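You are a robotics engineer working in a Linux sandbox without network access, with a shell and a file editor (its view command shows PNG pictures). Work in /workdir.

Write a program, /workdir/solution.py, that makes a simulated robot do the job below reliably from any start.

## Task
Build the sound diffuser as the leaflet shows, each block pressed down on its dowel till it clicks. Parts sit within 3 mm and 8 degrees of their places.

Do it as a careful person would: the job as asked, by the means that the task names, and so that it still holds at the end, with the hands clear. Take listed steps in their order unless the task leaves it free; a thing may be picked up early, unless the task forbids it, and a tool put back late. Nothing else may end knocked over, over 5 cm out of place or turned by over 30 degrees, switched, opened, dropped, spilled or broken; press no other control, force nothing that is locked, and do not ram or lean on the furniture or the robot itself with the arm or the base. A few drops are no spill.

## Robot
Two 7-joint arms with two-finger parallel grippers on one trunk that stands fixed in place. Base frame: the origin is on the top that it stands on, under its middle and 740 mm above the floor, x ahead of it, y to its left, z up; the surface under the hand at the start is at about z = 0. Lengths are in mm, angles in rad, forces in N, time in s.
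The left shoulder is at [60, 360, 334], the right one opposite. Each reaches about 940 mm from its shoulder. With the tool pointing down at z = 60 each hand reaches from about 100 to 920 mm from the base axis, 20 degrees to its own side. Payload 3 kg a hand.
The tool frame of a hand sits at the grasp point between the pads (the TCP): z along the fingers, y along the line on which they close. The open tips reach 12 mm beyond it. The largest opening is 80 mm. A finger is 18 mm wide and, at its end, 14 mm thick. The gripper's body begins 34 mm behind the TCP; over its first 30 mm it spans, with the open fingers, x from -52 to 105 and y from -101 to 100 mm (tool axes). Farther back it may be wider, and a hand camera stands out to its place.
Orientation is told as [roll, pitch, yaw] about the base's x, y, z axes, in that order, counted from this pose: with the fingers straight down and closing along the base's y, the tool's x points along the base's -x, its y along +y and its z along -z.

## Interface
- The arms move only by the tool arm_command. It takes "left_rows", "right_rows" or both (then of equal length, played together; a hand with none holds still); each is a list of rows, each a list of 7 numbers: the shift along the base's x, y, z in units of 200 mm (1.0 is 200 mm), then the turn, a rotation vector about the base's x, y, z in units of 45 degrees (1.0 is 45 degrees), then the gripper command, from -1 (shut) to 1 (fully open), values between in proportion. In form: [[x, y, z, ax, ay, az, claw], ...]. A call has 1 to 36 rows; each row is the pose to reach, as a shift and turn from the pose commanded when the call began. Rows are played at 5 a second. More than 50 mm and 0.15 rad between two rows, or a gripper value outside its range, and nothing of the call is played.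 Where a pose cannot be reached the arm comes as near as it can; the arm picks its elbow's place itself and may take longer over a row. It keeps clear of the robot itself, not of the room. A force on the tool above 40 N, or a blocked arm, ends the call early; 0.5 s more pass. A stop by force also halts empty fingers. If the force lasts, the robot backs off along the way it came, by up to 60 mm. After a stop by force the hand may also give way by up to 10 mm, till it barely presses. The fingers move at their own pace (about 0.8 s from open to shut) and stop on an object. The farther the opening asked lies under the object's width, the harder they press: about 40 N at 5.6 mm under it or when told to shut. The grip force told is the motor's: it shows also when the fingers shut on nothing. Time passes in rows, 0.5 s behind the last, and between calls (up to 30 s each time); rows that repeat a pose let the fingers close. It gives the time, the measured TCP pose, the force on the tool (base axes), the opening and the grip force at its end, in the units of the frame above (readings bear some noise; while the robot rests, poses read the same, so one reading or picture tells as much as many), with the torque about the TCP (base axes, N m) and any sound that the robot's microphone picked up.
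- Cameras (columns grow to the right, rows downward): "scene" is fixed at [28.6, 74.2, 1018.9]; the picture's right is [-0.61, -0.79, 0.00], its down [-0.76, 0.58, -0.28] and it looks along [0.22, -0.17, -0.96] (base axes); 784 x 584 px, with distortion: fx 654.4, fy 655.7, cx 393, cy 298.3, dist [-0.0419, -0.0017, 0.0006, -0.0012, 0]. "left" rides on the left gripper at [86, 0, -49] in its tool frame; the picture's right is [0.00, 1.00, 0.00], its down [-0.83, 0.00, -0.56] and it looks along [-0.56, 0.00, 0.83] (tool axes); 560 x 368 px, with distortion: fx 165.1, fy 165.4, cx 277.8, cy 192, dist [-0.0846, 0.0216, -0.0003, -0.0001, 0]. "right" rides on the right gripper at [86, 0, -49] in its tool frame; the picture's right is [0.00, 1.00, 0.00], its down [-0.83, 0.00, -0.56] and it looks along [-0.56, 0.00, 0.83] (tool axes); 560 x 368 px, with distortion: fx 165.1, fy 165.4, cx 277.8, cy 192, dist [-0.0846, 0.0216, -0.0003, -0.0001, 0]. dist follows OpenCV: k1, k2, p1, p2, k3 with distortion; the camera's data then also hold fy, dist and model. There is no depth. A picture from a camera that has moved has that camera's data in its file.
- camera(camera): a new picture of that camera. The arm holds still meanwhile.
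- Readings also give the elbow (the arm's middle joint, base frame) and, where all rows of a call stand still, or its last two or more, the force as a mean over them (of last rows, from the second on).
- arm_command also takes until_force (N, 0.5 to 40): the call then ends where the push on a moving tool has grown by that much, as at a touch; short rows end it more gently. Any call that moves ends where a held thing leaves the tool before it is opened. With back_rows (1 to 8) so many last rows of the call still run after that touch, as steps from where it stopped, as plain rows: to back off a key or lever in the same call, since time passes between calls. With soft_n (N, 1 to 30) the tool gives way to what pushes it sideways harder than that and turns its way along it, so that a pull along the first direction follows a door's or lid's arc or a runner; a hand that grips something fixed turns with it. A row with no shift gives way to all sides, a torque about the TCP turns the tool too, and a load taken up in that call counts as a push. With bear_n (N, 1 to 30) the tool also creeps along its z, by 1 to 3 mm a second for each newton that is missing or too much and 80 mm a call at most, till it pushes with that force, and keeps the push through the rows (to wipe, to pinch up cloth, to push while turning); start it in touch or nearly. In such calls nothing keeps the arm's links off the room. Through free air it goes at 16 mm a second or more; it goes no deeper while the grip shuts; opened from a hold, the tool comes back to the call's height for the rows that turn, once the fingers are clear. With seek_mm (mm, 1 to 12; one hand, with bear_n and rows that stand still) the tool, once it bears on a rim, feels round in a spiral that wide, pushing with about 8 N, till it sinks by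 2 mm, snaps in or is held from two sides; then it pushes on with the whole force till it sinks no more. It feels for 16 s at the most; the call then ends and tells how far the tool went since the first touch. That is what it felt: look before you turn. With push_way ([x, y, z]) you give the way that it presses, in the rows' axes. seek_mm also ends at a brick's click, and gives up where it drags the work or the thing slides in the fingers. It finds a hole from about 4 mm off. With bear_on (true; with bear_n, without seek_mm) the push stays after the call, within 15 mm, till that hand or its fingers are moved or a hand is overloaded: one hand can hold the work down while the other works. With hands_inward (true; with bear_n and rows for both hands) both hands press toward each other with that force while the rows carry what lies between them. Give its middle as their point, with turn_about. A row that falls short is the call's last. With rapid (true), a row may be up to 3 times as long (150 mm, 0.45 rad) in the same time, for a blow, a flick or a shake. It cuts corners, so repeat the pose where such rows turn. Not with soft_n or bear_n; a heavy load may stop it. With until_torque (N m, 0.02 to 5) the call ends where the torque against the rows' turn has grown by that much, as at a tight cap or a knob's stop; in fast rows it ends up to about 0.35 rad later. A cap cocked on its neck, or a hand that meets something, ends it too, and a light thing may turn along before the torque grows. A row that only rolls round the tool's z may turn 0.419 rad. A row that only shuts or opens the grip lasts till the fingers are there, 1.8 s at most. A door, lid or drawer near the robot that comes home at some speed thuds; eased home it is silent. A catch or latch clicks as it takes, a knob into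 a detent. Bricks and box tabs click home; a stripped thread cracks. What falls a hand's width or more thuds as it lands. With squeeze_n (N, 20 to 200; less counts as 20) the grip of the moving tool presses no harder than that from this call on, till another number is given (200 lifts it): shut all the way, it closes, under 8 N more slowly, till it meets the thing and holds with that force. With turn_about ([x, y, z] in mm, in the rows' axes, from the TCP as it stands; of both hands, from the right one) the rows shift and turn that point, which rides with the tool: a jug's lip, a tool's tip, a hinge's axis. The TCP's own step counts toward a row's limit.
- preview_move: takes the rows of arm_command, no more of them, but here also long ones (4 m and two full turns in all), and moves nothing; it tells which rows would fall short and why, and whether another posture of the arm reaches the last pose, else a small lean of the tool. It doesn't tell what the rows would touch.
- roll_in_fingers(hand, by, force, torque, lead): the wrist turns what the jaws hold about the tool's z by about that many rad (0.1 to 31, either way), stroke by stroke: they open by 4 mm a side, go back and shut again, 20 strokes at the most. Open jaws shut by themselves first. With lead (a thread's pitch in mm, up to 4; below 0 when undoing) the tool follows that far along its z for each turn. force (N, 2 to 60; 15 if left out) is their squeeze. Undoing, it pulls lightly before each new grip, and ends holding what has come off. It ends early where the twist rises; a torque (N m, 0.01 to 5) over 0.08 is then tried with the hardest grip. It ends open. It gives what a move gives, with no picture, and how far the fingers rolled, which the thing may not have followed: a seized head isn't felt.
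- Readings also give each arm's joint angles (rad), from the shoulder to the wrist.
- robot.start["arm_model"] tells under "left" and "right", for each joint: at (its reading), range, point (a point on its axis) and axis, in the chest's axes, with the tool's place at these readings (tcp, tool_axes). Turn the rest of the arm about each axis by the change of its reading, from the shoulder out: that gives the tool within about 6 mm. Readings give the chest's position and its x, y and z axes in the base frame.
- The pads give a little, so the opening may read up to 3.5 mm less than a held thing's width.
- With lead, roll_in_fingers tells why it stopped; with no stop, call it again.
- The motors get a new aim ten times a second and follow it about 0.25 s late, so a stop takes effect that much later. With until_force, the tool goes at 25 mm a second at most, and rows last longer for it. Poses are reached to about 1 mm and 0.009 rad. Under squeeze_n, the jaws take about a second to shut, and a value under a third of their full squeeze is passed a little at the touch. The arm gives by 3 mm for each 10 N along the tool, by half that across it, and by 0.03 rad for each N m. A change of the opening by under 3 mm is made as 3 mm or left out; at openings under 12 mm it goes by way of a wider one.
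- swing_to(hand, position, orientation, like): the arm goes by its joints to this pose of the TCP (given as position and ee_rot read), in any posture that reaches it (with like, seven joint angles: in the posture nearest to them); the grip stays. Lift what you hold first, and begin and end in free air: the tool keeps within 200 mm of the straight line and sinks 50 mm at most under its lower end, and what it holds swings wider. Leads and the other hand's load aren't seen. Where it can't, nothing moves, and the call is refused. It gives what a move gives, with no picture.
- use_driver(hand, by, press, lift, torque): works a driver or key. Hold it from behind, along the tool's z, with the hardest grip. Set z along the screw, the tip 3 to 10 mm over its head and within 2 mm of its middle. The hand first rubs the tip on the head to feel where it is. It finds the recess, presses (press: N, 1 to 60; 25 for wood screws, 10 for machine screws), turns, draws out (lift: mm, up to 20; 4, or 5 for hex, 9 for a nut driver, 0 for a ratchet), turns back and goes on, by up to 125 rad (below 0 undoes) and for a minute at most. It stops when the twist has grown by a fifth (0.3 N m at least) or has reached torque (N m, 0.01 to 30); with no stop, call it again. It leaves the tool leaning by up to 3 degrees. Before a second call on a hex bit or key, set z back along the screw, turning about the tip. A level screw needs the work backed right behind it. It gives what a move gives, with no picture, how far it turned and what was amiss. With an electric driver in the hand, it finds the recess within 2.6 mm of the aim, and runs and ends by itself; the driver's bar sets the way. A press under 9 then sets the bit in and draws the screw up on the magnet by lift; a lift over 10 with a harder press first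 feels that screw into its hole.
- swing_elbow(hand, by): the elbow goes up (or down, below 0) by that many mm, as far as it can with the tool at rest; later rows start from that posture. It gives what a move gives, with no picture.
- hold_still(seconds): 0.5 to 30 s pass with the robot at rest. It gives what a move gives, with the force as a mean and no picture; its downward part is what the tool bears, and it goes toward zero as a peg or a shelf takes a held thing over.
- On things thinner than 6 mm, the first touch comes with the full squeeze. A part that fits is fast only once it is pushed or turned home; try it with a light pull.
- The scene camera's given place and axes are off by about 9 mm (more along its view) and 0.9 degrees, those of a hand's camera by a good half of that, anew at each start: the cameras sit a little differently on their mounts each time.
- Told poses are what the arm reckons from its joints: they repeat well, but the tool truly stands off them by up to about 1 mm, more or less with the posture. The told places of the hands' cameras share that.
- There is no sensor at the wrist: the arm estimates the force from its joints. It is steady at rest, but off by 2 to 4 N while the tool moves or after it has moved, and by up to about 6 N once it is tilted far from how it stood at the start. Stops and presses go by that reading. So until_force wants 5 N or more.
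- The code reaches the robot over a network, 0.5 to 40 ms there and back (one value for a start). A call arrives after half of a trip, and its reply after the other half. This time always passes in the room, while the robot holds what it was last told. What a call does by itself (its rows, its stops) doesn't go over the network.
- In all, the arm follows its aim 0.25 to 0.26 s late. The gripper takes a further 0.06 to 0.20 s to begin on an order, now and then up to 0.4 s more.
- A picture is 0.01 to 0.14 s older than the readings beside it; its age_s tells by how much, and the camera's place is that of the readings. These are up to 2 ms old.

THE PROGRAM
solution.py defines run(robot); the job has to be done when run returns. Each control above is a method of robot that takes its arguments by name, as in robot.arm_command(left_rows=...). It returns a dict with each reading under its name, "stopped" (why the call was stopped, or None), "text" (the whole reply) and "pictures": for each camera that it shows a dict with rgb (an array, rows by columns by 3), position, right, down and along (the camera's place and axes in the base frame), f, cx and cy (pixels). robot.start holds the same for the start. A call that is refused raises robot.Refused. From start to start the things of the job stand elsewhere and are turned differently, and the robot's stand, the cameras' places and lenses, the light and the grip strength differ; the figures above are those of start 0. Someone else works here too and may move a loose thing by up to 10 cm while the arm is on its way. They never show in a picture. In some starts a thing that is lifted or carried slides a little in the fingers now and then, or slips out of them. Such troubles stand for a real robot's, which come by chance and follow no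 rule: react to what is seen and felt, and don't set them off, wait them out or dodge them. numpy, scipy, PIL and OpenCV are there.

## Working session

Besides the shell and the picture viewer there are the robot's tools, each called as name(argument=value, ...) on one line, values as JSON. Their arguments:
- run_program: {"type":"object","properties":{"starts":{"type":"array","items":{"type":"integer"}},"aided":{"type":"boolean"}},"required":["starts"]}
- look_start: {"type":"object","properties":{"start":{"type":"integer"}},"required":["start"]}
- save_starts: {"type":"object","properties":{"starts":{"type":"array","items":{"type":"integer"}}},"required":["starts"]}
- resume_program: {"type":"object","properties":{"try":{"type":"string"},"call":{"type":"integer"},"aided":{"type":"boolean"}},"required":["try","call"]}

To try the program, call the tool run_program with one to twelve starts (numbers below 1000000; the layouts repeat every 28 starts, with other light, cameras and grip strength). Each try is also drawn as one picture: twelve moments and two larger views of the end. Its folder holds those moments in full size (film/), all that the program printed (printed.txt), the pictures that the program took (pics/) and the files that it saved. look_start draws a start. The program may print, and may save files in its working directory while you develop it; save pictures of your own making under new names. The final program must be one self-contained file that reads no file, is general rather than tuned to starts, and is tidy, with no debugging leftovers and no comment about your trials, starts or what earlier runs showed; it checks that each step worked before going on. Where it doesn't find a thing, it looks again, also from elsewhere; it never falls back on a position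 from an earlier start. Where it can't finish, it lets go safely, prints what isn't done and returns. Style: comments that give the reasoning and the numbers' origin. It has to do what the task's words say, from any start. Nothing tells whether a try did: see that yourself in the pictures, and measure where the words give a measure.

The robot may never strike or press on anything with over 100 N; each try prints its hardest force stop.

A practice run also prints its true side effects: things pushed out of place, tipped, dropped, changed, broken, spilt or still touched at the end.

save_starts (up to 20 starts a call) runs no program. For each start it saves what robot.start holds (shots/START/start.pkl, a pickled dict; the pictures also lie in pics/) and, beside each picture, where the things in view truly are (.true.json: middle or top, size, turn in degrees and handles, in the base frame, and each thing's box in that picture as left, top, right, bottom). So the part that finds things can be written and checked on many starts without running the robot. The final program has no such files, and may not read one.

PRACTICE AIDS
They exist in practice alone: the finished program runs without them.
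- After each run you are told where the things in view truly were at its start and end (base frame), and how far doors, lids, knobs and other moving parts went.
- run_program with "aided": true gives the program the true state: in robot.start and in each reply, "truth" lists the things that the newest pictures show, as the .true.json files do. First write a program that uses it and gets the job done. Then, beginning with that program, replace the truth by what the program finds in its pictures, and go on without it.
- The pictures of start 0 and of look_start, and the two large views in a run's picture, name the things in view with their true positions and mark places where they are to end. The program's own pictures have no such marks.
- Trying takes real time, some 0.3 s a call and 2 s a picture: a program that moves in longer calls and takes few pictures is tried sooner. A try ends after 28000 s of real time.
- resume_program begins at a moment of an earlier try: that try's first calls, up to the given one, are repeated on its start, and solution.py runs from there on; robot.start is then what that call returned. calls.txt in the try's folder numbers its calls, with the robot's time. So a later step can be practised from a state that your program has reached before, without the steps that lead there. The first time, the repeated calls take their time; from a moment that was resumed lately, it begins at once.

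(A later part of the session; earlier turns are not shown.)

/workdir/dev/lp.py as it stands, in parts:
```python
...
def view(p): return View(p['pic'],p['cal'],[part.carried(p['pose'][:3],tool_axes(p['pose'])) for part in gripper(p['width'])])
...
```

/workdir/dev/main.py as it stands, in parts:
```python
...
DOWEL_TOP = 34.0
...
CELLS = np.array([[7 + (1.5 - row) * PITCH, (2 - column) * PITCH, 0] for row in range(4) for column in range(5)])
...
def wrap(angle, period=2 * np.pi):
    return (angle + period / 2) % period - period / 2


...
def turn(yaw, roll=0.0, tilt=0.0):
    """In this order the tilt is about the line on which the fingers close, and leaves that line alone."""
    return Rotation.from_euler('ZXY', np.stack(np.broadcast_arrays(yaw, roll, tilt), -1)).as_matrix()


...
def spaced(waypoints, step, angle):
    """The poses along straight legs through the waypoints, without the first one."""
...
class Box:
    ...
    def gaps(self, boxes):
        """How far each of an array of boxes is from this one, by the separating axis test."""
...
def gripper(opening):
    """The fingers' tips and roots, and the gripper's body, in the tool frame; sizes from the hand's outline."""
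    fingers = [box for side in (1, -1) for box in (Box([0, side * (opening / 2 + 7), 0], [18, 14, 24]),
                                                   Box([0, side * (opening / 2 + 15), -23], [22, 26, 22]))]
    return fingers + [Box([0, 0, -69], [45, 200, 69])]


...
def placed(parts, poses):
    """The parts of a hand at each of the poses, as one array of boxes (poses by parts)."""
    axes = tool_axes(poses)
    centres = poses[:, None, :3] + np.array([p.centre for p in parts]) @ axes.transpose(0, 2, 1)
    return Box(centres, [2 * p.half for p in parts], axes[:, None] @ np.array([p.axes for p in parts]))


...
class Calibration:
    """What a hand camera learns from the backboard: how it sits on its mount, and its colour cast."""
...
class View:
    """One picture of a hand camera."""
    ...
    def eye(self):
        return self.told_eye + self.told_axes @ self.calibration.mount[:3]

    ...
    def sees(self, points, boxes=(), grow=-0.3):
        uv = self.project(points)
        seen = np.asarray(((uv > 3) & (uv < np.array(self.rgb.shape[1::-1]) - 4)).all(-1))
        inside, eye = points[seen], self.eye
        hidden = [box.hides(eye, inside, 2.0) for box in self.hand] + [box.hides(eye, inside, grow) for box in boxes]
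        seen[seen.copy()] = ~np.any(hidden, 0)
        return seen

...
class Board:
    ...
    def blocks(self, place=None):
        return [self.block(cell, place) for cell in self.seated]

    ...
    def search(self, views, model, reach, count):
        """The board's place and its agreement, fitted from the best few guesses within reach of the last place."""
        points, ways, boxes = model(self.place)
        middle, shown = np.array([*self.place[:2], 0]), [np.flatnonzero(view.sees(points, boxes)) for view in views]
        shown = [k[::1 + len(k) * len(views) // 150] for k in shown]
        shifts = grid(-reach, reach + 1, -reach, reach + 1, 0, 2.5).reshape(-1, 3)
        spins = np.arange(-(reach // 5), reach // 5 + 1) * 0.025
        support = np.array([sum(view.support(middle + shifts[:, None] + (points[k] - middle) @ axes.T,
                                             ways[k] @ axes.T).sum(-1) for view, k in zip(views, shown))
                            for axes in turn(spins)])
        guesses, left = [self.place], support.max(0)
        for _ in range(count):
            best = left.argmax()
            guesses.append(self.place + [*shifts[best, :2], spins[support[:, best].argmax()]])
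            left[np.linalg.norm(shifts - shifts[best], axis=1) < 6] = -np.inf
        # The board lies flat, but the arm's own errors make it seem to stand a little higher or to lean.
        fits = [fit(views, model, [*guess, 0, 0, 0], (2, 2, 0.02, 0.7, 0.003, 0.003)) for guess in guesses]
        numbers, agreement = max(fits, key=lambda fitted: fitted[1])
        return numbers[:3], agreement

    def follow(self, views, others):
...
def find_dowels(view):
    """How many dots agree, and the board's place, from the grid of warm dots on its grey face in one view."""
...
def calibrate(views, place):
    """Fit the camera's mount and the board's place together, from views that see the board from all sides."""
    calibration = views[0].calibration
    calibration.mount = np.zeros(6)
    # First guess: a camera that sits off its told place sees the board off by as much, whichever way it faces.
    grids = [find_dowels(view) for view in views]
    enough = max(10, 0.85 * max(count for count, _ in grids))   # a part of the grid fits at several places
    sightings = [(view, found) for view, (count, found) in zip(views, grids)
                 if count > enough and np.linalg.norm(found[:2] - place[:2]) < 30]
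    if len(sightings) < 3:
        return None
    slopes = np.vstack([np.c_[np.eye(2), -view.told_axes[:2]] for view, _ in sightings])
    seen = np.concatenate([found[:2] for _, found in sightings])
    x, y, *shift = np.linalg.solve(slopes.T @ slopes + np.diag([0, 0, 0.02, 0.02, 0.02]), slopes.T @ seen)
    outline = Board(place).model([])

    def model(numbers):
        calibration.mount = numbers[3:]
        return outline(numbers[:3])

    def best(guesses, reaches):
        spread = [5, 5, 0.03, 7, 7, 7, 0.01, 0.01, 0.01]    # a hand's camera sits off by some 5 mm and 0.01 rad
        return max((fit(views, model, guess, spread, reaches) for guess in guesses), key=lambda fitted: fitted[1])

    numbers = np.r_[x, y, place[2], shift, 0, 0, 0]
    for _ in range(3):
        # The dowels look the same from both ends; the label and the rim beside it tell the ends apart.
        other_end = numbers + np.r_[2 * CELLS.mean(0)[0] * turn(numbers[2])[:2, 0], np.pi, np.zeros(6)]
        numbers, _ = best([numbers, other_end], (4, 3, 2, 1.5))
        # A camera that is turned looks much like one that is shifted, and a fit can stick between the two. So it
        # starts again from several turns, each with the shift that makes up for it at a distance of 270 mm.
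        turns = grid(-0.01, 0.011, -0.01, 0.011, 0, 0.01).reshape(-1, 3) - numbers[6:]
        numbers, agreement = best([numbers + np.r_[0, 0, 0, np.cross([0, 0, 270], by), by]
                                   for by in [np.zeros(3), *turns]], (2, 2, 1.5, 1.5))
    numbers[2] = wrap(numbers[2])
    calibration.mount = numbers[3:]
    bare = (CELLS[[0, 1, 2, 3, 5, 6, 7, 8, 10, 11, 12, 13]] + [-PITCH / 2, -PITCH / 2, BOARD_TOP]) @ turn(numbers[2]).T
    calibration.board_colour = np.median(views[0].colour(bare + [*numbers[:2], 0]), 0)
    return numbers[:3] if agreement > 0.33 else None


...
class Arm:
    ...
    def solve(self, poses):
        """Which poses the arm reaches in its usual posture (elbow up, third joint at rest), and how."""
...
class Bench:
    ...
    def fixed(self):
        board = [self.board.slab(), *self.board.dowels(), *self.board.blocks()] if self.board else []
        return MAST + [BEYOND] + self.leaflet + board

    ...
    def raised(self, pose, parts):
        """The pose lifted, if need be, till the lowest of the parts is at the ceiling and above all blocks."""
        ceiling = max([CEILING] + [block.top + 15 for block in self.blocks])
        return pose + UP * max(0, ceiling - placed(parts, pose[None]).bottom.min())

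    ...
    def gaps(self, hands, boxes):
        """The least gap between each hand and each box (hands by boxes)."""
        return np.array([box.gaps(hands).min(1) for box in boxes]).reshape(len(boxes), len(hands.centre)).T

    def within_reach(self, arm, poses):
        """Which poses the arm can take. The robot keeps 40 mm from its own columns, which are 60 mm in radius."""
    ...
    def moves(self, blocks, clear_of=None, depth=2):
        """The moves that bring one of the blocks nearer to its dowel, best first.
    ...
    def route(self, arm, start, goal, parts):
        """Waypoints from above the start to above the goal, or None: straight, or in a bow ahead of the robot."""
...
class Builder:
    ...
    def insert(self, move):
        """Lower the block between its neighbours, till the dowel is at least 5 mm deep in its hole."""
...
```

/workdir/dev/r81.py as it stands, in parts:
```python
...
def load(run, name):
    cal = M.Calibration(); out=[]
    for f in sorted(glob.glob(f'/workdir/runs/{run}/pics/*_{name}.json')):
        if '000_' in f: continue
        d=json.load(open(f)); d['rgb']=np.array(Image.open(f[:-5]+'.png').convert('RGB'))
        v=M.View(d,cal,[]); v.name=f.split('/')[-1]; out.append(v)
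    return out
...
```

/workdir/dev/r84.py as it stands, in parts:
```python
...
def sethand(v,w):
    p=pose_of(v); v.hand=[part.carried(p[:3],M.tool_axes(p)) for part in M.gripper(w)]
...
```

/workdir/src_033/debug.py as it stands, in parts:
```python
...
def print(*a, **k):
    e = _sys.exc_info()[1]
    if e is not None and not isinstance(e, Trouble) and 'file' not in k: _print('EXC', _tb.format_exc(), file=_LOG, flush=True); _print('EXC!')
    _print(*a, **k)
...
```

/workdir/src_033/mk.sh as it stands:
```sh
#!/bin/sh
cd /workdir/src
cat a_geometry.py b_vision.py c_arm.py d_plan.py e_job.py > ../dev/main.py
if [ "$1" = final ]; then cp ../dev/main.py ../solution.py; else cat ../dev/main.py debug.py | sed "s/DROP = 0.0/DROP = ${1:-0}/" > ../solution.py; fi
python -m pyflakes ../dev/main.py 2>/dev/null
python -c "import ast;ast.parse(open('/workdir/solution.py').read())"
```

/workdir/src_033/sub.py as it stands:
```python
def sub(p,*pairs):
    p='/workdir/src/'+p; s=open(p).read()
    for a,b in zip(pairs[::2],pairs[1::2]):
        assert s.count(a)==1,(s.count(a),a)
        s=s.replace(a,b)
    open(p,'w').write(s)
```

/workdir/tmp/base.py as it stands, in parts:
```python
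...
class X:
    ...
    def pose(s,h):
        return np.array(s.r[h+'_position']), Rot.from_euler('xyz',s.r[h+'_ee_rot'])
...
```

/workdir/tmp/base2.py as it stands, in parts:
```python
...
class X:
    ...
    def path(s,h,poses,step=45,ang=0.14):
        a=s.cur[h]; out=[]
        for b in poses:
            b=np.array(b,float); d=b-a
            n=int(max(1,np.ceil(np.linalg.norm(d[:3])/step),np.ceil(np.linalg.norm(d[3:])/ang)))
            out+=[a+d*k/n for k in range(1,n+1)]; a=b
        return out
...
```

```bash
cd /workdir; cat dev/mc.py | head -70; cat > dev/r84c.py <<'EOF'
import sys; sys.path.insert(0,'/workdir/dev')
import main as M, pickle, numpy as np, itertools
np.set_printoptions(precision=2,suppress=True,linewidth=200)
bench=pickle.load(open('/workdir/tmp/bench84.pkl','rb'))
bench.arms[0].facing=0.0
h=bench.blocks[-1]
for m in itertools.islice(bench.moves([h]),150):
    g=m.grip; way=bench.route(g.arm,g.pose,m.pose,M.gripper(g.width)+M.FITTINGS+[g.hold])
    print(g.arm.name,g.pose,g.rank,'->',m.cell,m.pose,'route',None if way is None else len(way), g.arm.solve(np.array([g.pose,m.pose]))[1][:,[3,5,6]].ravel())
EOF
time python dev/r84c.py
```

```text
from o1 import *
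import copy
def builder(state):
    B=Builder(Fake); b=B.bench; b.board,b.leaflet,b.blocks,b.spots=copy.deepcopy(state[:4])
    for a in B.arms: a.can_follow=lambda w:True; a.facing=0
    def use(arm,work=None):
        if arm is not B.arm: B.arms[0].facing=B.arms[1].facing=0; arm.facing=None; B.arm=arm; arm.pose=np.array([420,arm.side*560,400,arm.side*.5,0,0])
    B.use=use; B.untwist=lambda:0; B.look_for_hole=lambda b:0; B.txt=[]
    def carry(m):
        g=m.grip; b.blocks.remove(g.block); d='%s%s(%d,%d)%d'%(g.arm.name[0].upper(),g.block.kind[0],*g.block.centre[:2],round(np.degrees(g.pose[5])))
        if m.cell is None:
            n=g.hold.carried(m.pose[:3],tool_axes(m.pose)); b.blocks.append(n); B.txt.append(d+'>(%d,%d%s)%d%s'%(*n.centre[:2],'^'*int(n.bottom>20),round(np.degrees(m.pose[5])),'' if g.upright else 'L'))
            b.shunned+=[g.block]*(not g.upright)
            if g.block is B.track: B.track=n
        else:
            b.board.seated.add(m.cell); B.txt.append(d)
            if g.block is B.track: B.track=None
        g.arm.pose=m.way_on[-1]
    B.pick=lambda m:0; B.carry=carry; B.track=None
    def shove(m):
        k=m.grip.block; sh=(m.pose-m.grip.pose)[:3]; n=k.carried(sh,np.eye(3)); b.blocks=b.others(k)+[n]; B.txt.append('DRAG%s%s%.2f'%(m.grip.arm.name[0],sh[:2].round(),m.pose[5]))
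        if k is B.track: B.track=n
        raise Trouble('drag')
    B.drag=shove
    return B
def kind_of(B): return next((k for k in HEIGHT if B.bench.board.open_cells(k)),None)
def states(s):
    f=f'../data/states{s}.pkl'
    if os.path.exists(f): return pickle.load(open(f,'rb'))
    B=builder(pickle.load(open(f'../data/bench/{s}.pkl','rb'))); b=B.bench; out=[]
    while kind_of(B) and len(out)<30:
        out.append(copy.deepcopy((b.board,b.leaflet,b.blocks,b.spots)))
        try: B.advance(kind_of(B))
        except Trouble: print('STUCK'); break
    print(s,len(out),*[t for t in B.txt if '>' in t],flush=True); pickle.dump(out,open(f,'wb')); return out
def case(s,seed):
    S=states(s); rng=np.random.default_rng([s,seed]); B=builder(S[rng.integers(len(S))]); b=B.bench; kind=kind_of(B)
    blk=rng.choice([x for x in b.blocks if x.kind==kind]); b.blocks.remove(blk)
    while True:
        tilt=rng.choice([0,np.pi/2,np.pi],p=[.45,.3,.25] if kind=='pale' else [.15,.75,.1])
        xy=blk.centre[:2]+(b.board.place[:2]-blk.centre[:2])*rng.uniform(0,1)+rng.normal(0,45,2)
        n=Block(kind,[*xy,0],turn(rng.uniform(0,6.3),0,tilt),sure=2); n.centre[2]=2-n.bottom
        under=[o for o in b.board.blocks()+[b.board.slab(34)] if o.gap(Box(n.centre,n.half*2+400*(np.abs(n.axes[2])>.9),n.axes))<0]
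        if under:
            top=max(o.top for o in under)
            if not any(o.top>top-1 and o.distance(np.r_[xy,top-1])<3 for o in under): continue
            n.centre[2]+=top-2+.2
        if all(o.gap(n)>0 for o in b.solids()+MAST) and all(np.linalg.norm(xy-a.shoulder[:2])>135 for a in B.arms): break
    b.blocks.append(n); B.track=n
    return B,n
if __name__=='__main__':
  for s in map(int,sys.argv[2:]):
    for seed in range(*map(int,sys.argv[1].split(':'))):
        B,n=case(s,seed); t=time.time(); res='ok'; k=len(B.bench.board.seated)
        while B.track is not None:
            if len(B.txt)>10: res='LOOP'; break
            try: B.advance(kind_of(B))
            except Trouble as e:
                if str(e)!='drag': res='STUCK' ; break
        print(s,seed,res,n.kind,n.centre.round(),'ULD'[int(round(1-n.axes[2,2]))],k,'%ds'%(time.time()-t),*B.txt,flush=True)
left [543.89 324.52  43.34  -1.04   0.    -0.26] 0 -> 18 [200.76 -95.76  63.8   -1.63   0.    -0.26] route 2 [ 2.42  0.25 -1.84  2.5   0.07 -1.25]
left [543.89 324.52  43.34  -1.04   0.    -0.26] 0 -> 18 [ 199.69 -115.23   63.8    -4.77    0.     -0.26] route 2 [ 2.42  0.25 -1.84  2.22  0.74 -3.36]
left [543.89 324.52  43.34  -1.04   0.    -0.26] 0 -> 18 [ 190.49 -104.96   63.8    -0.05    0.     -0.26] route 2 [ 2.42  0.25 -1.84  2.43  0.36  1.94]
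left [548.41 316.74  43.34  -1.04   0.    -0.26] 0 -> 18 [ 200.27 -104.75   63.8    -1.63    0.     -0.26] route 2 [ 2.4   0.25 -1.82  2.48  0.07 -1.19]
left [548.41 316.74  43.34  -1.04   0.    -0.26] 0 -> 18 [ 200.19 -106.24   63.8    -4.77    0.     -0.26] route 2 [ 2.4   0.25 -1.82  2.25  0.73 -3.36]
left [548.41 316.74  43.34  -1.04   0.    -0.26] 0 -> 18 [ 199.48 -105.45   63.8    -0.05    0.     -0.26] route 2 [ 2.4   0.25 -1.82  2.43  0.36  1.92]
left [544.27 323.87  43.44  -1.04   0.    -0.  ] 0 -> 18 [200.72 -96.51  63.9   -1.63   0.     0.  ] route 2 [ 2.42  0.31 -0.97  2.46  0.34 -0.35]
left [544.27 323.87  43.44  -1.04   0.    -0.  ] 0 -> 18 [ 191.24 -105.     63.9    -0.05    0.      0.  ] route 2 [ 2.42  0.31 -0.97  2.44  0.35  1.24]
left [544.27 323.87  43.44  -1.04   0.    -0.  ] 0 -> 18 [ 209.21 -105.99   63.9    -3.2     0.      0.  ] route 2 [ 2.42  0.31 -0.97  2.42  0.36 -1.93]
left [543.89 324.52  49.34  -1.04   0.    -0.26] 0 -> 18 [200.76 -95.76  69.8   -1.63   0.    -0.26] route 2 [ 2.43  0.26 -1.82  2.51  0.07 -1.2 ]
left [543.89 324.52  49.34  -1.04   0.    -0.26] 0 -> 18 [ 190.49 -104.96   69.8    -0.05    0.     -0.26] route 2 [ 2.43  0.26 -1.82  2.44  0.37  1.92]
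left [543.89 324.52  49.34  -1.04   0.    -0.26] 0 -> 18 [ 209.96 -106.03   69.8    -3.2     0.     -0.26] route 2 [ 2.43  0.26 -1.82  2.33  0.59 -2.36]
left [543.89 324.52  43.34  -1.04   0.    -0.26] 0 -> 18 [200.76 -95.76  63.8   -1.63   0.    -0.26] route 2 [ 2.42  0.25 -1.84  2.5   0.07 -1.25]
left [543.89 324.52  43.34  -1.04   0.    -0.26] 0 -> 18 [ 199.69 -115.23   63.8    -4.77    0.     -0.26] route 2 [ 2.42  0.25 -1.84  2.22  0.74 -3.36]
left [543.89 324.52  43.34  -1.04   0.    -0.26] 0 -> 18 [ 190.49 -104.96   63.8    -0.05    0.     -0.26] route 2 [ 2.42  0.25 -1.84  2.43  0.36  1.94]
left [548.41 316.74  49.34  -1.04   0.    -0.26] 0 -> 18 [ 200.27 -104.75   69.8    -1.63    0.     -0.26] route 2 [ 2.41  0.26 -1.79  2.49  0.07 -1.14]
left [548.41 316.74  49.34  -1.04   0.    -0.26] 0 -> 18 [ 199.48 -105.45   69.8    -0.05    0.     -0.26] route 2 [ 2.41  0.26 -1.79  2.43  0.37  1.91]
left [548.41 316.74  49.34  -1.04   0.    -0.26] 0 -> 18 [ 200.98 -105.54   69.8    -3.2     0.     -0.26] route 2 [ 2.41  0.26 -1.79  2.34  0.58 -2.35]
left [548.41 316.74  43.34  -1.04   0.    -0.26] 0 -> 18 [ 200.27 -104.75   63.8    -1.63    0.     -0.26] route 2 [ 2.4   0.25 -1.82  2.48  0.07 -1.19]
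left [548.41 316.74  43.34  -1.04   0.    -0.26] 0 -> 18 [ 200.19 -106.24   63.8    -4.77    0.     -0.26] route 2 [ 2.4   0.25 -1.82  2.25  0.73 -3.36]
left [548.41 316.74  43.34  -1.04   0.    -0.26] 0 -> 18 [ 199.48 -105.45   63.8    -0.05    0.     -0.26] route 2 [ 2.4   0.25 -1.82  2.43  0.36  1.92]
left [544.27 323.87  49.44  -1.04   0.    -0.  ] 0 -> 18 [200.72 -96.51  69.9   -1.63   0.     0.  ] route 2 [ 2.43  0.32 -0.97  2.46  0.36 -0.35]
left [544.27 323.87  49.44  -1.04   0.    -0.  ] 0 -> 18 [ 191.24 -105.     69.9    -0.05    0.      0.  ] route 2 [ 2.43  0.32 -0.97  2.44  0.37  1.24]
left [544.27 323.87  49.44  -1.04   0.    -0.  ] 0 -> 18 [ 209.21 -105.99   69.9    -3.2     0.      0.  ] route 2 [ 2.43  0.32 -0.97  2.42  0.38 -1.93]
left [544.27 323.87  43.44  -1.04   0.    -0.  ] 0 -> 18 [200.72 -96.51  63.9   -1.63   0.     0.  ] route 2 [ 2.42  0.31 -0.97  2.46  0.34 -0.35]
left [544.27 323.87  43.44  -1.04   0.    -0.  ] 0 -> 18 [ 191.24 -105.     63.9    -0.05    0.      0.  ] route 2 [ 2.42  0.31 -0.97  2.44  0.35  1.24]
left [544.27 323.87  43.44  -1.04   0.    -0.  ] 0 -> 18 [ 209.21 -105.99   63.9    -3.2     0.      0.  ] route 2 [ 2.42  0.31 -0.97  2.42  0.36 -1.93]
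left [543.89 324.52  49.34  -1.04   0.    -0.26] 0 -> 18 [200.76 -95.76  69.8   -1.63   0.    -0.26] route 2 [ 2.43  0.26 -1.82  2.51  0.07 -1.2 ]
left [543.89 324.52  49.34  -1.04   0.    -0.26] 0 -> 18 [ 190.49 -104.96   69.8    -0.05    0.     -0.26] route 2 [ 2.43  0.26 -1.82  2.44  0.37  1.92]
left [543.89 324.52  49.34  -1.04   0.    -0.26] 0 -> 18 [ 209.96 -106.03   69.8    -3.2     0.     -0.26] route 2 [ 2.43  0.26 -1.82  2.33  0.59 -2.36]
left [548.41 316.74  49.34  -1.04   0.    -0.26] 0 -> 18 [ 200.27 -104.75   69.8    -1.63    0.     -0.26] route 2 [ 2.41  0.26 -1.79  2.49  0.07 -1.14]
left [548.41 316.74  49.34  -1.04   0.    -0.26] 0 -> 18 [ 199.48 -105.45   69.8    -0.05    0.     -0.26] route 2 [ 2.41  0.26 -1.79  2.43  0.37  1.91]
left [548.41 316.74  49.34  -1.04   0.    -0.26] 0 -> 18 [ 200.98 -105.54   69.8    -3.2     0.     -0.26] route 2 [ 2.41  0.26 -1.79  2.34  0.58 -2.35]
left [552.94 308.96  43.34  -1.04   0.    -0.26] 0 -> 18 [ 199.78 -113.73   63.8    -1.63    0.     -0.26] route 2 [ 2.39  0.25 -1.79  2.46  0.07 -1.14]
left [552.94 308.96  43.34  -1.04   0.    -0.26] 0 -> 18 [200.68 -97.26  63.8   -4.77   0.    -0.26] route 2 [ 2.39  0.25 -1.79  2.28  0.71 -3.37]
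left [552.94 308.96  43.34  -1.04   0.    -0.26] 0 -> 18 [ 208.46 -105.95   63.8    -0.05    0.     -0.26] route 2 [ 2.39  0.25 -1.79  2.42  0.36  1.91]
left [544.27 323.87  49.44  -1.04   0.    -0.  ] 0 -> 18 [200.72 -96.51  69.9   -1.63   0.     0.  ] route 2 [ 2.43  0.32 -0.97  2.46  0.36 -0.35]
left [544.27 323.87  49.44  -1.04   0.    -0.  ] 0 -> 18 [ 191.24 -105.     69.9    -0.05    0.      0.  ] route 2 [ 2.43  0.32 -0.97  2.44  0.37  1.24]
left [544.27 323.87  49.44  -1.04   0.    -0.  ] 0 -> 18 [ 209.21 -105.99   69.9    -3.2     0.      0.  ] route 2 [ 2.43  0.32 -0.97  2.42  0.38 -1.93]
left [552.94 308.96  49.34  -1.04   0.    -0.26] 0 -> 18 [ 199.78 -113.73   69.8    -1.63    0.     -0.26] route 2 [ 2.4   0.26 -1.76  2.48  0.08 -1.09]
left [552.94 308.96  49.34  -1.04   0.    -0.26] 0 -> 18 [ 208.46 -105.95   69.8    -0.05    0.     -0.26] route 2 [ 2.4   0.26 -1.76  2.42  0.37  1.89]
left [552.94 308.96  49.34  -1.04   0.    -0.26] 0 -> 18 [ 191.99 -105.04   69.8    -3.2     0.     -0.26] route 2 [ 2.4   0.26 -1.76  2.36  0.57 -2.35]
left [552.94 308.96  43.34  -1.04   0.    -0.26] 0 -> 18 [ 199.78 -113.73   63.8    -1.63    0.     -0.26] route 2 [ 2.39  0.25 -1.79  2.46  0.07 -1.14]
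left [552.94 308.96  43.34  -1.04   0.    -0.26] 0 -> 18 [200.68 -97.26  63.8   -4.77   0.    -0.26] route 2 [ 2.39  0.25 -1.79  2.28  0.71 -3.37]
left [552.94 308.96  43.34  -1.04   0.    -0.26] 0 -> 18 [ 208.46 -105.95   63.8    -0.05    0.     -0.26] route 2 [ 2.39  0.25 -1.79  2.42  0.36  1.91]
left [552.94 308.96  49.34  -1.04   0.    -0.26] 0 -> 18 [ 199.78 -113.73   69.8    -1.63    0.     -0.26] route 2 [ 2.4   0.26 -1.76  2.48  0.08 -1.09]
left [552.94 308.96  49.34  -1.04   0.    -0.26] 0 -> 18 [ 208.46 -105.95   69.8    -0.05    0.     -0.26] route 2 [ 2.4   0.26 -1.76  2.42  0.37  1.89]
left [552.94 308.96  49.34  -1.04   0.    -0.26] 0 -> 18 [ 191.99 -105.04   69.8    -3.2     0.     -0.26] route 2 [ 2.4   0.26 -1.76  2.36  0.57 -2.35]
left [548.06 317.34  43.05  -1.04   0.    -0.52] 1 -> None [128.   146.55  43.51  -4.71   0.    -0.52] route 2 [ 2.37  0.43 -2.4   2.9   0.64 -3.19]
left [548.06 317.34  43.05  -1.04   0.    -0.52] 1 -> None [128.73 146.74  43.51  -4.19   0.    -0.52] route 2 [ 2.37  0.43 -2.4   2.89  0.65 -3.11]
left [548.06 317.34  43.05  -1.04   0.    -0.52] 1 -> None [546.74 316.72  43.51  -0.52   0.    -0.52] route 2 [ 2.37  0.43 -2.4   2.32  0.21 -2.48]
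left [547.96 317.53  42.91  -1.04   0.    -0.61] 1 -> None [ 510.56 -391.17   43.38   -0.52    0.     -0.61] route None [ 2.37  0.51 -2.52  0.65  0.59  0.92]
left [547.96 317.53  42.91  -1.04   0.    -0.61] 1 -> None [ 512.   -390.34   43.38   -1.57    0.     -0.61] route 3 [ 2.37  0.51 -2.52  0.61  0.63 -0.95]
left [547.96 317.53  42.91  -1.04   0.    -0.61] 1 -> None [546.56 316.83  43.38  -0.52   0.    -0.61] route 2 [ 2.37  0.51 -2.52  2.34  0.31 -2.66]
left [548.06 317.34  43.05   2.1   -0.     0.52] 1 -> None [128.   146.55  43.51  -1.57   0.     0.52] route 2 [ 2.37  0.43  0.74  2.9   0.64 -0.05]
left [548.06 317.34  43.05   2.1   -0.     0.52] 1 -> None [128.72 146.74  43.51  -1.05   0.     0.52] route 2 [2.37 0.43 0.74 2.89 0.65 0.04]
left [548.06 317.34  43.05   2.1   -0.     0.52] 1 -> None [ 511.27 -390.74   43.51   -4.19    0.      0.52] route None [ 2.37  0.43  0.74  0.73  0.5  -3.17]
left [543.54 325.12  43.05  -1.04   0.    -0.52] 1 -> None [ 254.77 -274.95   43.51   -1.05    0.     -0.52] route 3 [ 2.38  0.43 -2.41  1.86  0.06  1.49]
left [543.54 325.12  43.05  -1.04   0.    -0.52] 1 -> None [133.23 138.95  43.51  -4.19   0.    -0.52] route 2 [ 2.38  0.43 -2.41  2.87  0.66 -3.1 ]
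left [543.54 325.12  43.05  -1.04   0.    -0.52] 1 -> None [128.   137.55  43.51  -4.71   0.    -0.52] route 2 [ 2.38  0.43 -2.41  2.87  0.66 -3.2 ]
left [543.43 325.31  42.91  -1.04   0.    -0.61] 1 -> None [ 512.   -381.34   43.38   -1.57    0.     -0.61] route 3 [ 2.38  0.51 -2.53  0.77  0.57 -1.02]
left [543.43 325.31  42.91  -1.04   0.    -0.61] 1 -> None [538.77 321.33  43.38  -0.52   0.    -0.61] route 2 [ 2.38  0.51 -2.53  2.37  0.32 -2.68]
left [543.43 325.31  42.91  -1.04   0.    -0.61] 1 -> None [542.67 325.23  43.38  -1.05   0.    -0.61] route 2 [ 2.38  0.51 -2.53  2.39  0.51 -2.53]
left [547.85 317.7   48.76  -1.04   0.    -0.7 ] 1 -> None [ 510.39 -391.07   49.22   -0.52    0.     -0.7 ] route 3 [ 2.38  0.59 -2.59  0.77  0.49  1.1 ]
left [547.85 317.7   48.76  -1.04   0.    -0.7 ] 1 -> None [ 512.   -390.14   49.22   -1.57    0.     -0.7 ] route 3 [ 2.38  0.59 -2.59  0.75  0.53 -1.13]
left [547.85 317.7   48.76  -1.04   0.    -0.7 ] 1 -> None [546.39 316.93  49.22  -0.52   0.    -0.7 ] route 2 [ 2.38  0.59 -2.59  2.38  0.4  -2.76]
left [547.76 317.86  42.59   2.1   -0.     0.79] 1 -> None [129.03 146.22  43.05  -1.05   0.     0.79] route 2 [2.38 0.68 0.45 2.71 0.95 0.03]
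left [547.76 317.86  42.59   2.1   -0.     0.79] 1 -> None [ 258.97 -282.22   43.05   -4.19    0.      0.79] route None [ 2.38  0.68  0.45  2.   -0.54 -3.33]
left [547.76 317.86  42.59   2.1   -0.     0.79] 1 -> None [ 82.05 124.    43.05   0.     0.     0.79] route 3 [2.38 0.68 0.45 2.88 0.82 0.09]
left [547.85 317.7   42.76  -1.04   0.    -0.7 ] 1 -> None [ 510.39 -391.07   43.22   -0.52    0.     -0.7 ] route 3 [ 2.37  0.59 -2.61  0.75  0.5   1.1 ]
left [547.85 317.7   42.76  -1.04   0.    -0.7 ] 1 -> None [ 512.   -390.14   43.22   -1.57    0.     -0.7 ] route 3 [ 2.37  0.59 -2.61  0.72  0.53 -1.13]
left [547.85 317.7   42.76  -1.04   0.    -0.7 ] 1 -> None [546.39 316.93  43.22  -0.52   0.    -0.7 ] route 2 [ 2.37  0.59 -2.61  2.38  0.41 -2.78]
left [547.67 318.01  42.4    2.1   -0.     0.87] 1 -> None [129.11 146.08  42.86  -1.05   0.     0.87] route 2 [2.38 0.78 0.39 2.65 1.04 0.03]
left [547.67 318.01  42.4    2.1   -0.     0.87] 1 -> None [ 82.22 124.    42.86   0.     0.     0.87] route 2 [2.38 0.78 0.39 2.84 0.9  0.07]
left [547.67 318.01  42.4    2.1   -0.     0.87] 1 -> None [546.89 317.92  42.86   2.09   0.     0.87] route 2 [2.38 0.78 0.39 2.38 0.78 0.39]
left [543.54 325.12  43.05   2.1   -0.     0.52] 1 -> None [128.   137.55  43.51  -1.57   0.     0.52] route 2 [ 2.38  0.43  0.73  2.87  0.66 -0.05]
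left [543.54 325.12  43.05   2.1   -0.     0.52] 1 -> None [133.23 138.95  43.51  -1.05   0.     0.52] route 2 [2.38 0.43 0.73 2.87 0.66 0.04]
left [543.54 325.12  43.05   2.1   -0.     0.52] 1 -> None [ 254.77 -274.95   43.51   -4.19    0.      0.52] route None [ 2.38  0.43  0.73  1.86  0.06 -1.65]
left [547.6  318.14  42.2    2.1   -0.     0.96] 1 -> None [546.81 318.06  42.66   2.09   0.     0.96] route 2 [2.38 0.88 0.33 2.38 0.88 0.33]
left [547.6  318.14  42.2    2.1   -0.     0.96] 1 -> None [ 82.38 124.    42.66   0.     0.     0.96] route 2 [2.38 0.88 0.33 2.8  0.99 0.05]
left [547.53 318.26  41.99   2.1   -0.     1.05] 1 -> None [546.74 318.17  42.45   2.09   0.     1.05] route 2 [2.38 0.97 0.29 2.38 0.98 0.29]
left [547.53 318.26  41.99   2.1   -0.     1.05] 1 -> None [ 82.51 124.    42.45   0.     0.     1.05] route 2 [2.38 0.97 0.29 2.76 1.07 0.03]
left [543.24 325.64  42.59   2.1   -0.     0.79] 1 -> None [133.53 138.43  43.05  -1.05   0.     0.79] route 2 [2.39 0.69 0.45 2.68 0.96 0.03]
left [543.24 325.64  42.59   2.1   -0.     0.79] 1 -> None [ 91.05 124.    43.05   0.     0.     0.79] route 3 [2.39 0.69 0.45 2.87 0.82 0.1 ]
left [543.24 325.64  42.59   2.1   -0.     0.79] 1 -> None [542.47 325.57  43.05   2.09   0.     0.79] route 2 [2.39 0.69 0.45 2.39 0.69 0.45]
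left [543.15 325.79  42.4    2.1   -0.     0.87] 1 -> None [542.39 325.72  42.86   2.09   0.     0.87] route 2 [2.39 0.79 0.38 2.39 0.79 0.38]
left [543.15 325.79  42.4    2.1   -0.     0.87] 1 -> None [ 91.22 124.    42.86   0.     0.     0.87] route 2 [2.39 0.79 0.38 2.83 0.91 0.08]
left [543.07 325.92  42.2    2.1   -0.     0.96] 1 -> None [542.31 325.85  42.66   2.09   0.     0.96] route 2 [2.39 0.88 0.33 2.39 0.88 0.33]
left [543.07 325.92  42.2    2.1   -0.     0.96] 1 -> None [ 91.38 124.    42.66   0.     0.     0.96] route 2 [2.39 0.88 0.33 2.79 0.99 0.06]
left [543.   326.04  41.99   2.1   -0.     1.05] 1 -> None [542.24 325.97  42.45   2.09   0.     1.05] route 2 [2.39 0.98 0.28 2.39 0.98 0.28]
left [543.89 324.52  43.34  -1.04   0.    -0.26] 0 -> None [539.56 320.88  43.8   -0.52   0.    -0.26] route 2 [ 2.42  0.25 -1.84  2.43  0.08 -1.48]
left [543.89 324.52  43.34  -1.04   0.    -0.26] 0 -> None [543.12 324.44  43.8   -1.05   0.    -0.26] route 2 [ 2.42  0.25 -1.84  2.42  0.25 -1.84]
left [548.41 316.74  43.34  -1.04   0.    -0.26] 0 -> None [ 259.35 -283.62   43.8    -0.52    0.     -0.26] route 2 [ 2.4   0.25 -1.82  1.82  0.42  1.14]
left [548.41 316.74  43.34  -1.04   0.    -0.26] 0 -> None [547.35 316.38  43.8   -0.52   0.    -0.26] route 2 [ 2.4   0.25 -1.82  2.42  0.09 -1.43]
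left [548.41 316.74  43.34  -1.04   0.    -0.26] 0 -> None [547.62 316.65  43.8   -1.05   0.    -0.26] route 2 [ 2.4   0.25 -1.82  2.41  0.25 -1.82]
left [544.27 323.87  43.44  -1.04   0.    -0.  ] 0 -> None [ 252.21 -279.5    43.9    -0.52    0.      0.  ] route 2 [ 2.42  0.31 -0.97  1.71  0.66  0.76]
left [544.27 323.87  43.44  -1.04   0.    -0.  ] 0 -> None [ 251.  -284.    43.9    0.     0.     0. ] route 2 [ 2.42  0.31 -0.97  1.69  0.67  1.28]
left [544.27 323.87  43.44  -1.04   0.    -0.  ] 0 -> None [ 252.21 -327.5    43.9    -0.52    0.      0.  ] route 2 [ 2.42  0.31 -0.97  1.47  0.78  0.77]
left [543.89 324.52  49.34  -1.04   0.    -0.26] 0 -> None [ 255.12 -275.56   49.8    -1.05    0.     -0.26] route 2 [ 2.43  0.26 -1.82  1.92  0.27  0.41]
left [543.89 324.52  49.34  -1.04   0.    -0.26] 0 -> None [539.56 320.88  49.8   -0.52   0.    -0.26] route 2 [ 2.43  0.26 -1.82  2.45  0.09 -1.44]
left [543.89 324.52  49.34  -1.04   0.    -0.26] 0 -> None [543.12 324.44  49.8   -1.05   0.    -0.26] route 2 [ 2.43  0.26 -1.82  2.43  0.26 -1.82]
real	0m21.145s
user	0m21.230s
sys	0m0.096s
```

```bash
cd /workdir; cat > dev/r84d.py <<'EOF'
import sys; sys.path.insert(0,'/workdir/dev')
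import main as M, pickle, numpy as np, itertools
np.set_printoptions(precision=2,suppress=True,linewidth=200)
bench=pickle.load(open('/workdir/tmp/bench84.pkl','rb'))
arm=bench.arms[1]
start=np.array([547,317,149,2.09,0,0.52])
for goal in ([548.41,316.74,43.34,-1.04,0,-0.26],[544.27,323.87,43.44,-1.04,0,0.]):
    goal=np.array(goal)
    print(bench.route(arm,start,goal,M.OPEN_HAND))
    first,last=bench.raised(start,M.OPEN_HAND),bench.raised(goal,M.OPEN_HAND)
    for leave, enter in itertools.product((0, 270, 370), repeat=2):
        bow = [np.r_[x, pose[1:]] for x, pose in ((leave, first), (enter, last)) if x]
        poses = M.spaced([first, *bow, last], 25, 0.15)
        g=bench.gaps(M.placed(M.OPEN_HAND, poses), bench.fixed() + bench.blocks); ok=bench.within_reach(arm, poses[2:])
        print(leave,enter,'%.1f'%g.min(),np.unravel_index(g.argmin(),g.shape),len(poses),poses[2:][~ok][:3].round(2).tolist())
EOF
time python dev/r84d.py
```

```text
None
0 0 -9.2 (np.int64(5), np.int64(4)) 22 []
0 270 8.8 (np.int64(33), np.int64(4)) 34 [[358.14, 316.82, 149.22, -0.04, 0.0, -0.01], [345.55, 316.81, 149.18, -0.19, 0.0, -0.05], [332.95, 316.8, 149.13, -0.33, 0.0, -0.08]]
0 370 8.8 (np.int64(29), np.int64(4)) 30 [[394.14, 316.78, 149.04, -0.61, 0.0, -0.15], [386.09, 316.76, 149.0, -0.76, 0.0, -0.19], [378.05, 316.75, 148.95, -0.9, 0.0, -0.22]]
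270 0 8.8 (np.int64(33), np.int64(4)) 34 [[362.33, 317.0, 149.89, 2.09, 0.0, 0.52], [339.25, 317.0, 149.89, 2.09, 0.0, 0.52], [316.17, 317.0, 149.89, 2.09, 0.0, 0.52]]
270 270 8.8 (np.int64(45), np.int64(4)) 46 [[362.33, 317.0, 149.89, 2.09, 0.0, 0.52], [339.25, 317.0, 149.89, 2.09, 0.0, 0.52], [316.17, 317.0, 149.89, 2.09, 0.0, 0.52]]
270 370 8.8 (np.int64(41), np.int64(4)) 42 [[362.33, 317.0, 149.89, 2.09, 0.0, 0.52], [339.25, 317.0, 149.89, 2.09, 0.0, 0.52], [316.17, 317.0, 149.89, 2.09, 0.0, 0.52]]
370 0 8.8 (np.int64(29), np.int64(4)) 30 [[370.0, 317.0, 149.89, 2.09, 0.0, 0.52]]
370 270 8.8 (np.int64(41), np.int64(4)) 42 [[370.0, 317.0, 149.89, 2.09, 0.0, 0.52], [365.45, 316.99, 149.84, 1.95, 0.0, 0.48], [360.91, 316.98, 149.8, 1.81, 0.0, 0.45]]
370 370 8.8 (np.int64(37), np.int64(4)) 38 [[370.0, 317.0, 149.89, 2.09, 0.0, 0.52], [370.0, 316.99, 149.84, 1.95, 0.0, 0.48], [370.0, 316.82, 149.22, -0.04, 0.0, -0.01]]
None
0 0 -21.6 (np.int64(9), np.int64(4)) 22 []
0 270 7.6 (np.int64(32), np.int64(4)) 33 [[332.95, 322.31, 147.66, -0.33, 0.0, 0.12], [320.36, 322.62, 147.52, -0.47, 0.0, 0.09], [307.77, 322.93, 147.39, -0.61, 0.0, 0.07]]
0 370 7.6 (np.int64(28), np.int64(4)) 29 [[370.0, 323.87, 147.0, -1.04, 0.0, 0.0]]
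270 0 7.6 (np.int64(33), np.int64(4)) 34 [[362.33, 317.0, 149.89, 2.09, 0.0, 0.52], [339.25, 317.0, 149.89, 2.09, 0.0, 0.52], [316.17, 317.0, 149.89, 2.09, 0.0, 0.52]]
270 270 7.6 (np.int64(44), np.int64(4)) 45 [[362.33, 317.0, 149.89, 2.09, 0.0, 0.52], [339.25, 317.0, 149.89, 2.09, 0.0, 0.52], [316.17, 317.0, 149.89, 2.09, 0.0, 0.52]]
270 370 7.6 (np.int64(40), np.int64(4)) 41 [[362.33, 317.0, 149.89, 2.09, 0.0, 0.52], [339.25, 317.0, 149.89, 2.09, 0.0, 0.52], [316.17, 317.0, 149.89, 2.09, 0.0, 0.52]]
370 0 7.6 (np.int64(29), np.int64(4)) 30 [[370.0, 317.0, 149.89, 2.09, 0.0, 0.52]]
370 270 7.6 (np.int64(40), np.int64(4)) 41 [[370.0, 317.0, 149.89, 2.09, 0.0, 0.52], [365.45, 317.31, 149.75, 1.95, 0.0, 0.5], [360.91, 317.62, 149.62, 1.81, 0.0, 0.47]]
370 370 7.6 (np.int64(36), np.int64(4)) 37 [[370.0, 317.0, 149.89, 2.09, 0.0, 0.52], [370.0, 317.31, 149.75, 1.95, 0.0, 0.5], [370.0, 323.87, 147.0, -1.04, 0.0, 0.0]]
real	0m1.955s
user	0m2.101s
sys	0m0.052s
```

```bash
cd /workdir; cat src/sub.py; cp dev/main.py tmp/main_033.py; cat > tmp/ed1.py <<'EOF'
import sys; sys.path.insert(0,'/workdir/src')
from sub import sub
sub('b_vision.py',
'''    grids = [find_dowels(view) for view in views]
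    enough = max(10, 0.85 * max(count for count, _ in grids))   # a part of the grid fits at several places
    sightings = [(view, found) for view, (count, found) in zip(views, grids)
                 if count > enough and np.linalg.norm(found[:2] - place[:2]) < 30]
    if len(sightings) < 3:
        return None
    slopes = np.vstack([np.c_[np.eye(2), -view.told_axes[:2]] for view, _ in sightings])
    seen = np.concatenate([found[:2] for _, found in sightings])
    x, y, *shift = np.linalg.solve(slopes.T @ slopes + np.diag([0, 0, 0.02, 0.02, 0.02]), slopes.T @ seen)
''',
'''    dowels = CELLS @ turn(place[2]).T + [*place[:2], DOWEL_TOP]
    whole = [view for view in views if view.sees(dowels).all()]     # a part of the grid fits at several places
    sightings = [(view, found) for view, (count, found) in zip(whole, map(find_dowels, whole))
                 if count > 10 and np.linalg.norm(found[:2] - place[:2]) < 30]
    if len(sightings) < 3:
        return None
    # A shift along the view hardly shows in that; it is left to the fit, which tries it from three sides.
    slopes = np.vstack([np.c_[np.eye(2), -view.told_axes[:2, :2]] for view, _ in sightings])
    seen = np.concatenate([found[:2] for _, found in sightings])
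    x, y, *shift = np.linalg.solve(slopes.T @ slopes + np.diag([0, 0, 0.02, 0.02]), slopes.T @ seen)
''',
'''    numbers = np.r_[x, y, place[2], shift, 0, 0, 0]
''',
'''    numbers, depths = np.r_[x, y, place[2], shift, 0, 0, 0, 0], np.outer([0, -7, 7], np.eye(9)[5])
''',
'''best([numbers, other_end], (4, 3, 2, 1.5))''',
'''best([*(numbers + depths), *(other_end + depths)], (4, 3, 2, 1.5))''',
'''    numbers[2] = wrap(numbers[2])
    calibration.mount = numbers[3:]
''',
'''    if agreement < 0.33:    # a true fit agrees by 0.45 and more, a false one by about 0.1
        calibration.mount = np.zeros(6)
        return None
    numbers[2] = wrap(numbers[2])
    calibration.mount = numbers[3:]
''',
'''    return numbers[:3] if agreement > 0.33 else None
''','''    return numbers[:3]
''')
EOF
python tmp/ed1.py; ./src/mk.sh final
cat > dev/cal_all.py <<'EOF'
import sys,os,re,glob,time,json; os.environ['OMP_NUM_THREADS']=os.environ['OPENBLAS_NUM_THREADS']='1'
sys.path.insert(0,'/workdir/dev')
import numpy as np, cv2; cv2.setNumThreads(1)
import main as M
from PIL import Image
from r84 import pose_of, sethand
np.set_printoptions(precision=3,suppress=True,linewidth=200)
runs={}
for r in sorted(os.listdir('/workdir/runs')):
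    m=re.match(r'(\d+)_start(\d+)$',r)
    if m and int(m[1])>=12: runs[int(m[2])]=r
last=[0]; _fit=M.fit
def fit(*a,**k):
    r=_fit(*a,**k); last.append(r[1]); return r
M.fit=fit
for s in sorted(runs,reverse=True)[int(sys.argv[1])::2]:
    for name in ('right','left'):
        F=sorted((f for f in glob.glob(f'/workdir/runs/{runs[s]}/pics/*_{name}.json') if '/000_' not in f),key=lambda f:int(os.path.basename(f).split('_')[0]))[:7]
        if len(F)<7: continue
        cal=M.Calibration(); V=[]
        for f in F:
            d=json.load(open(f)); d['rgb']=np.array(Image.open(f[:-5]+'.png').convert('RGB')); v=M.View(d,cal,[]); sethand(v,80); V.append(v)
        count, place = max((M.find_dowels(view) for view in V[1:4]), key=lambda found: found[0])
        dowels = M.CELLS @ M.turn(place[2]).T + [*place[:2], M.DOWEL_TOP]
        t=time.time(); last[:]=[0]; p=M.calibrate(V[1:],place)
        print(runs[s],name,'%.1f'%count,sum(v.sees(dowels).all() for v in V[1:]),p,cal.mount,'%.2f'%max(last[-10:]),'%.0fs'%(time.time()-t),flush=True)
EOF
(timeout 1200 python dev/cal_all.py 0 > tmp/cal0.txt 2>&1 &) ; (timeout 1200 python dev/cal_all.py 1 > tmp/cal1.txt 2>&1 &); sleep 45; cat tmp/cal0.txt tmp/cal1.txt; ls runs/*/pics.pkl | tr '\n' ' '
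```

```text
def sub(p,*pairs):
    p='/workdir/src/'+p; s=open(p).read()
    for a,b in zip(pairs[::2],pairs[1::2]):
        assert s.count(a)==1,(s.count(a),a)
        s=s.replace(a,b)
    open(p,'w').write(s)
033_start84 right 18.0 4 [255.857 -70.192  -0.044] [ 1.868 -4.034  0.924  0.008 -0.01   0.001] 0.52 6s
033_start84 left 18.0 6 [256.387 -69.817  -0.042] [1.091 3.07  7.135 0.006 0.005 0.003] 0.54 6s
033_start82 right 17.6 4 [259.616 -74.044   0.053] [  6.4    -4.096 -12.041   0.003   0.005   0.007] 0.49 6s
033_start82 left 17.7 6 [260.156 -74.743   0.052] [ -3.426  -0.6   -10.098  -0.008  -0.004   0.   ] 0.49 6s
033_start80 right 17.9 4 [268.342 -71.347  -0.01 ] [ 0.089 -1.412 -1.18   0.004 -0.002 -0.002] 0.44 5s
033_start80 left 17.9 6 [268.74  -71.602  -0.01 ] [-1.386  1.506 -1.789 -0.009  0.011 -0.002] 0.46 7s
033_start83 right 17.9 4 [257.74  -75.185   0.06 ] [-3.397 -3.604 -1.812  0.008  0.002  0.003] 0.54 5s
033_start83 left 18.0 6 [258.319 -75.439   0.064] [-2.516 -3.464  1.537  0.002  0.001  0.01 ] 0.48 6s
033_start81 right 17.3 4 [256.725 -57.527  -0.078] [ -1.734   6.679 -13.965  -0.001   0.008   0.   ] 0.43 7s
033_start79 right 17.9 5 [263.455 -51.232  -0.009] [-5.478 -1.496 -0.528  0.008  0.     0.001] 0.55 6s
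033_start79 left 17.9 6 [263.786 -52.156  -0.003] [-3.875  8.031  2.433  0.001  0.009 -0.004] 0.42 7s
033_start77 right 17.5 6 [274.546  34.834   0.001] [  1.829   2.959 -11.644  -0.003  -0.007   0.001] 0.50 5s
runs/016_start0/pics.pkl runs/018_start0/pics.pkl runs/018_start17/pics.pkl runs/018_start2/pics.pkl runs/018_start5/pics.pkl runs/019_start0/pics.pkl runs/019_start1/pics.pkl runs/019_start11/pics.pkl runs/019_start13/pics.pkl runs/019_start19/pics.pkl runs/019_start21/pics.pkl runs/019_start22/pics.pkl runs/019_start25/pics.pkl runs/019_start3/pics.pkl runs/019_start4/pics.pkl runs/019_start6/pics.pkl runs/019_start7/pics.pkl runs/020_start10/pics.pkl runs/020_start22/pics.pkl runs/020_start25/pics.pkl runs/020_start6/pics.pkl runs/020_start8/pics.pkl runs/020_start9/pics.pkl runs/021_start25/pics.pkl runs/021_start6/pics.pkl runs/022_start36/pics.pkl runs/022_start40/pics.pkl runs/022_start42/pics.pkl runs/022_start43/pics.pkl runs/022_start44/pics.pkl runs/022_start45/pics.pkl runs/022_start46/pics.pkl runs/022_start48/pics.pkl runs/022_start51/pics.pkl runs/022_start52/pics.pkl runs/022_start54/pics.pkl runs/022_start55/pics.pkl runs/023_start51/pics.pkl runs/023_start57/pics.pkl runs/023_start58/pics.pkl runs/024_start43/pics.pkl runs/024_start51/pics.pkl runs/024_start59/pics.pkl runs/024_start60/pics.pkl runs/025_start43/pics.pkl runs/026_start30/pics.pkl runs/026_start33/pics.pkl runs/026_start37/pics.pkl runs/026_start38/pics.pkl runs/026_start42/pics.pkl runs/026_start43/pics.pkl runs/026_start47/pics.pkl runs/026_start48/pics.pkl runs/026_start51/pics.pkl runs/026_start53/pics.pkl runs/026_start56/pics.pkl runs/026_start60/pics.pkl runs/032_start42/pics.pkl runs/032_start43/pics.pkl runs/032_start66/pics.pkl runs/032_start69/pics.pkl 
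```

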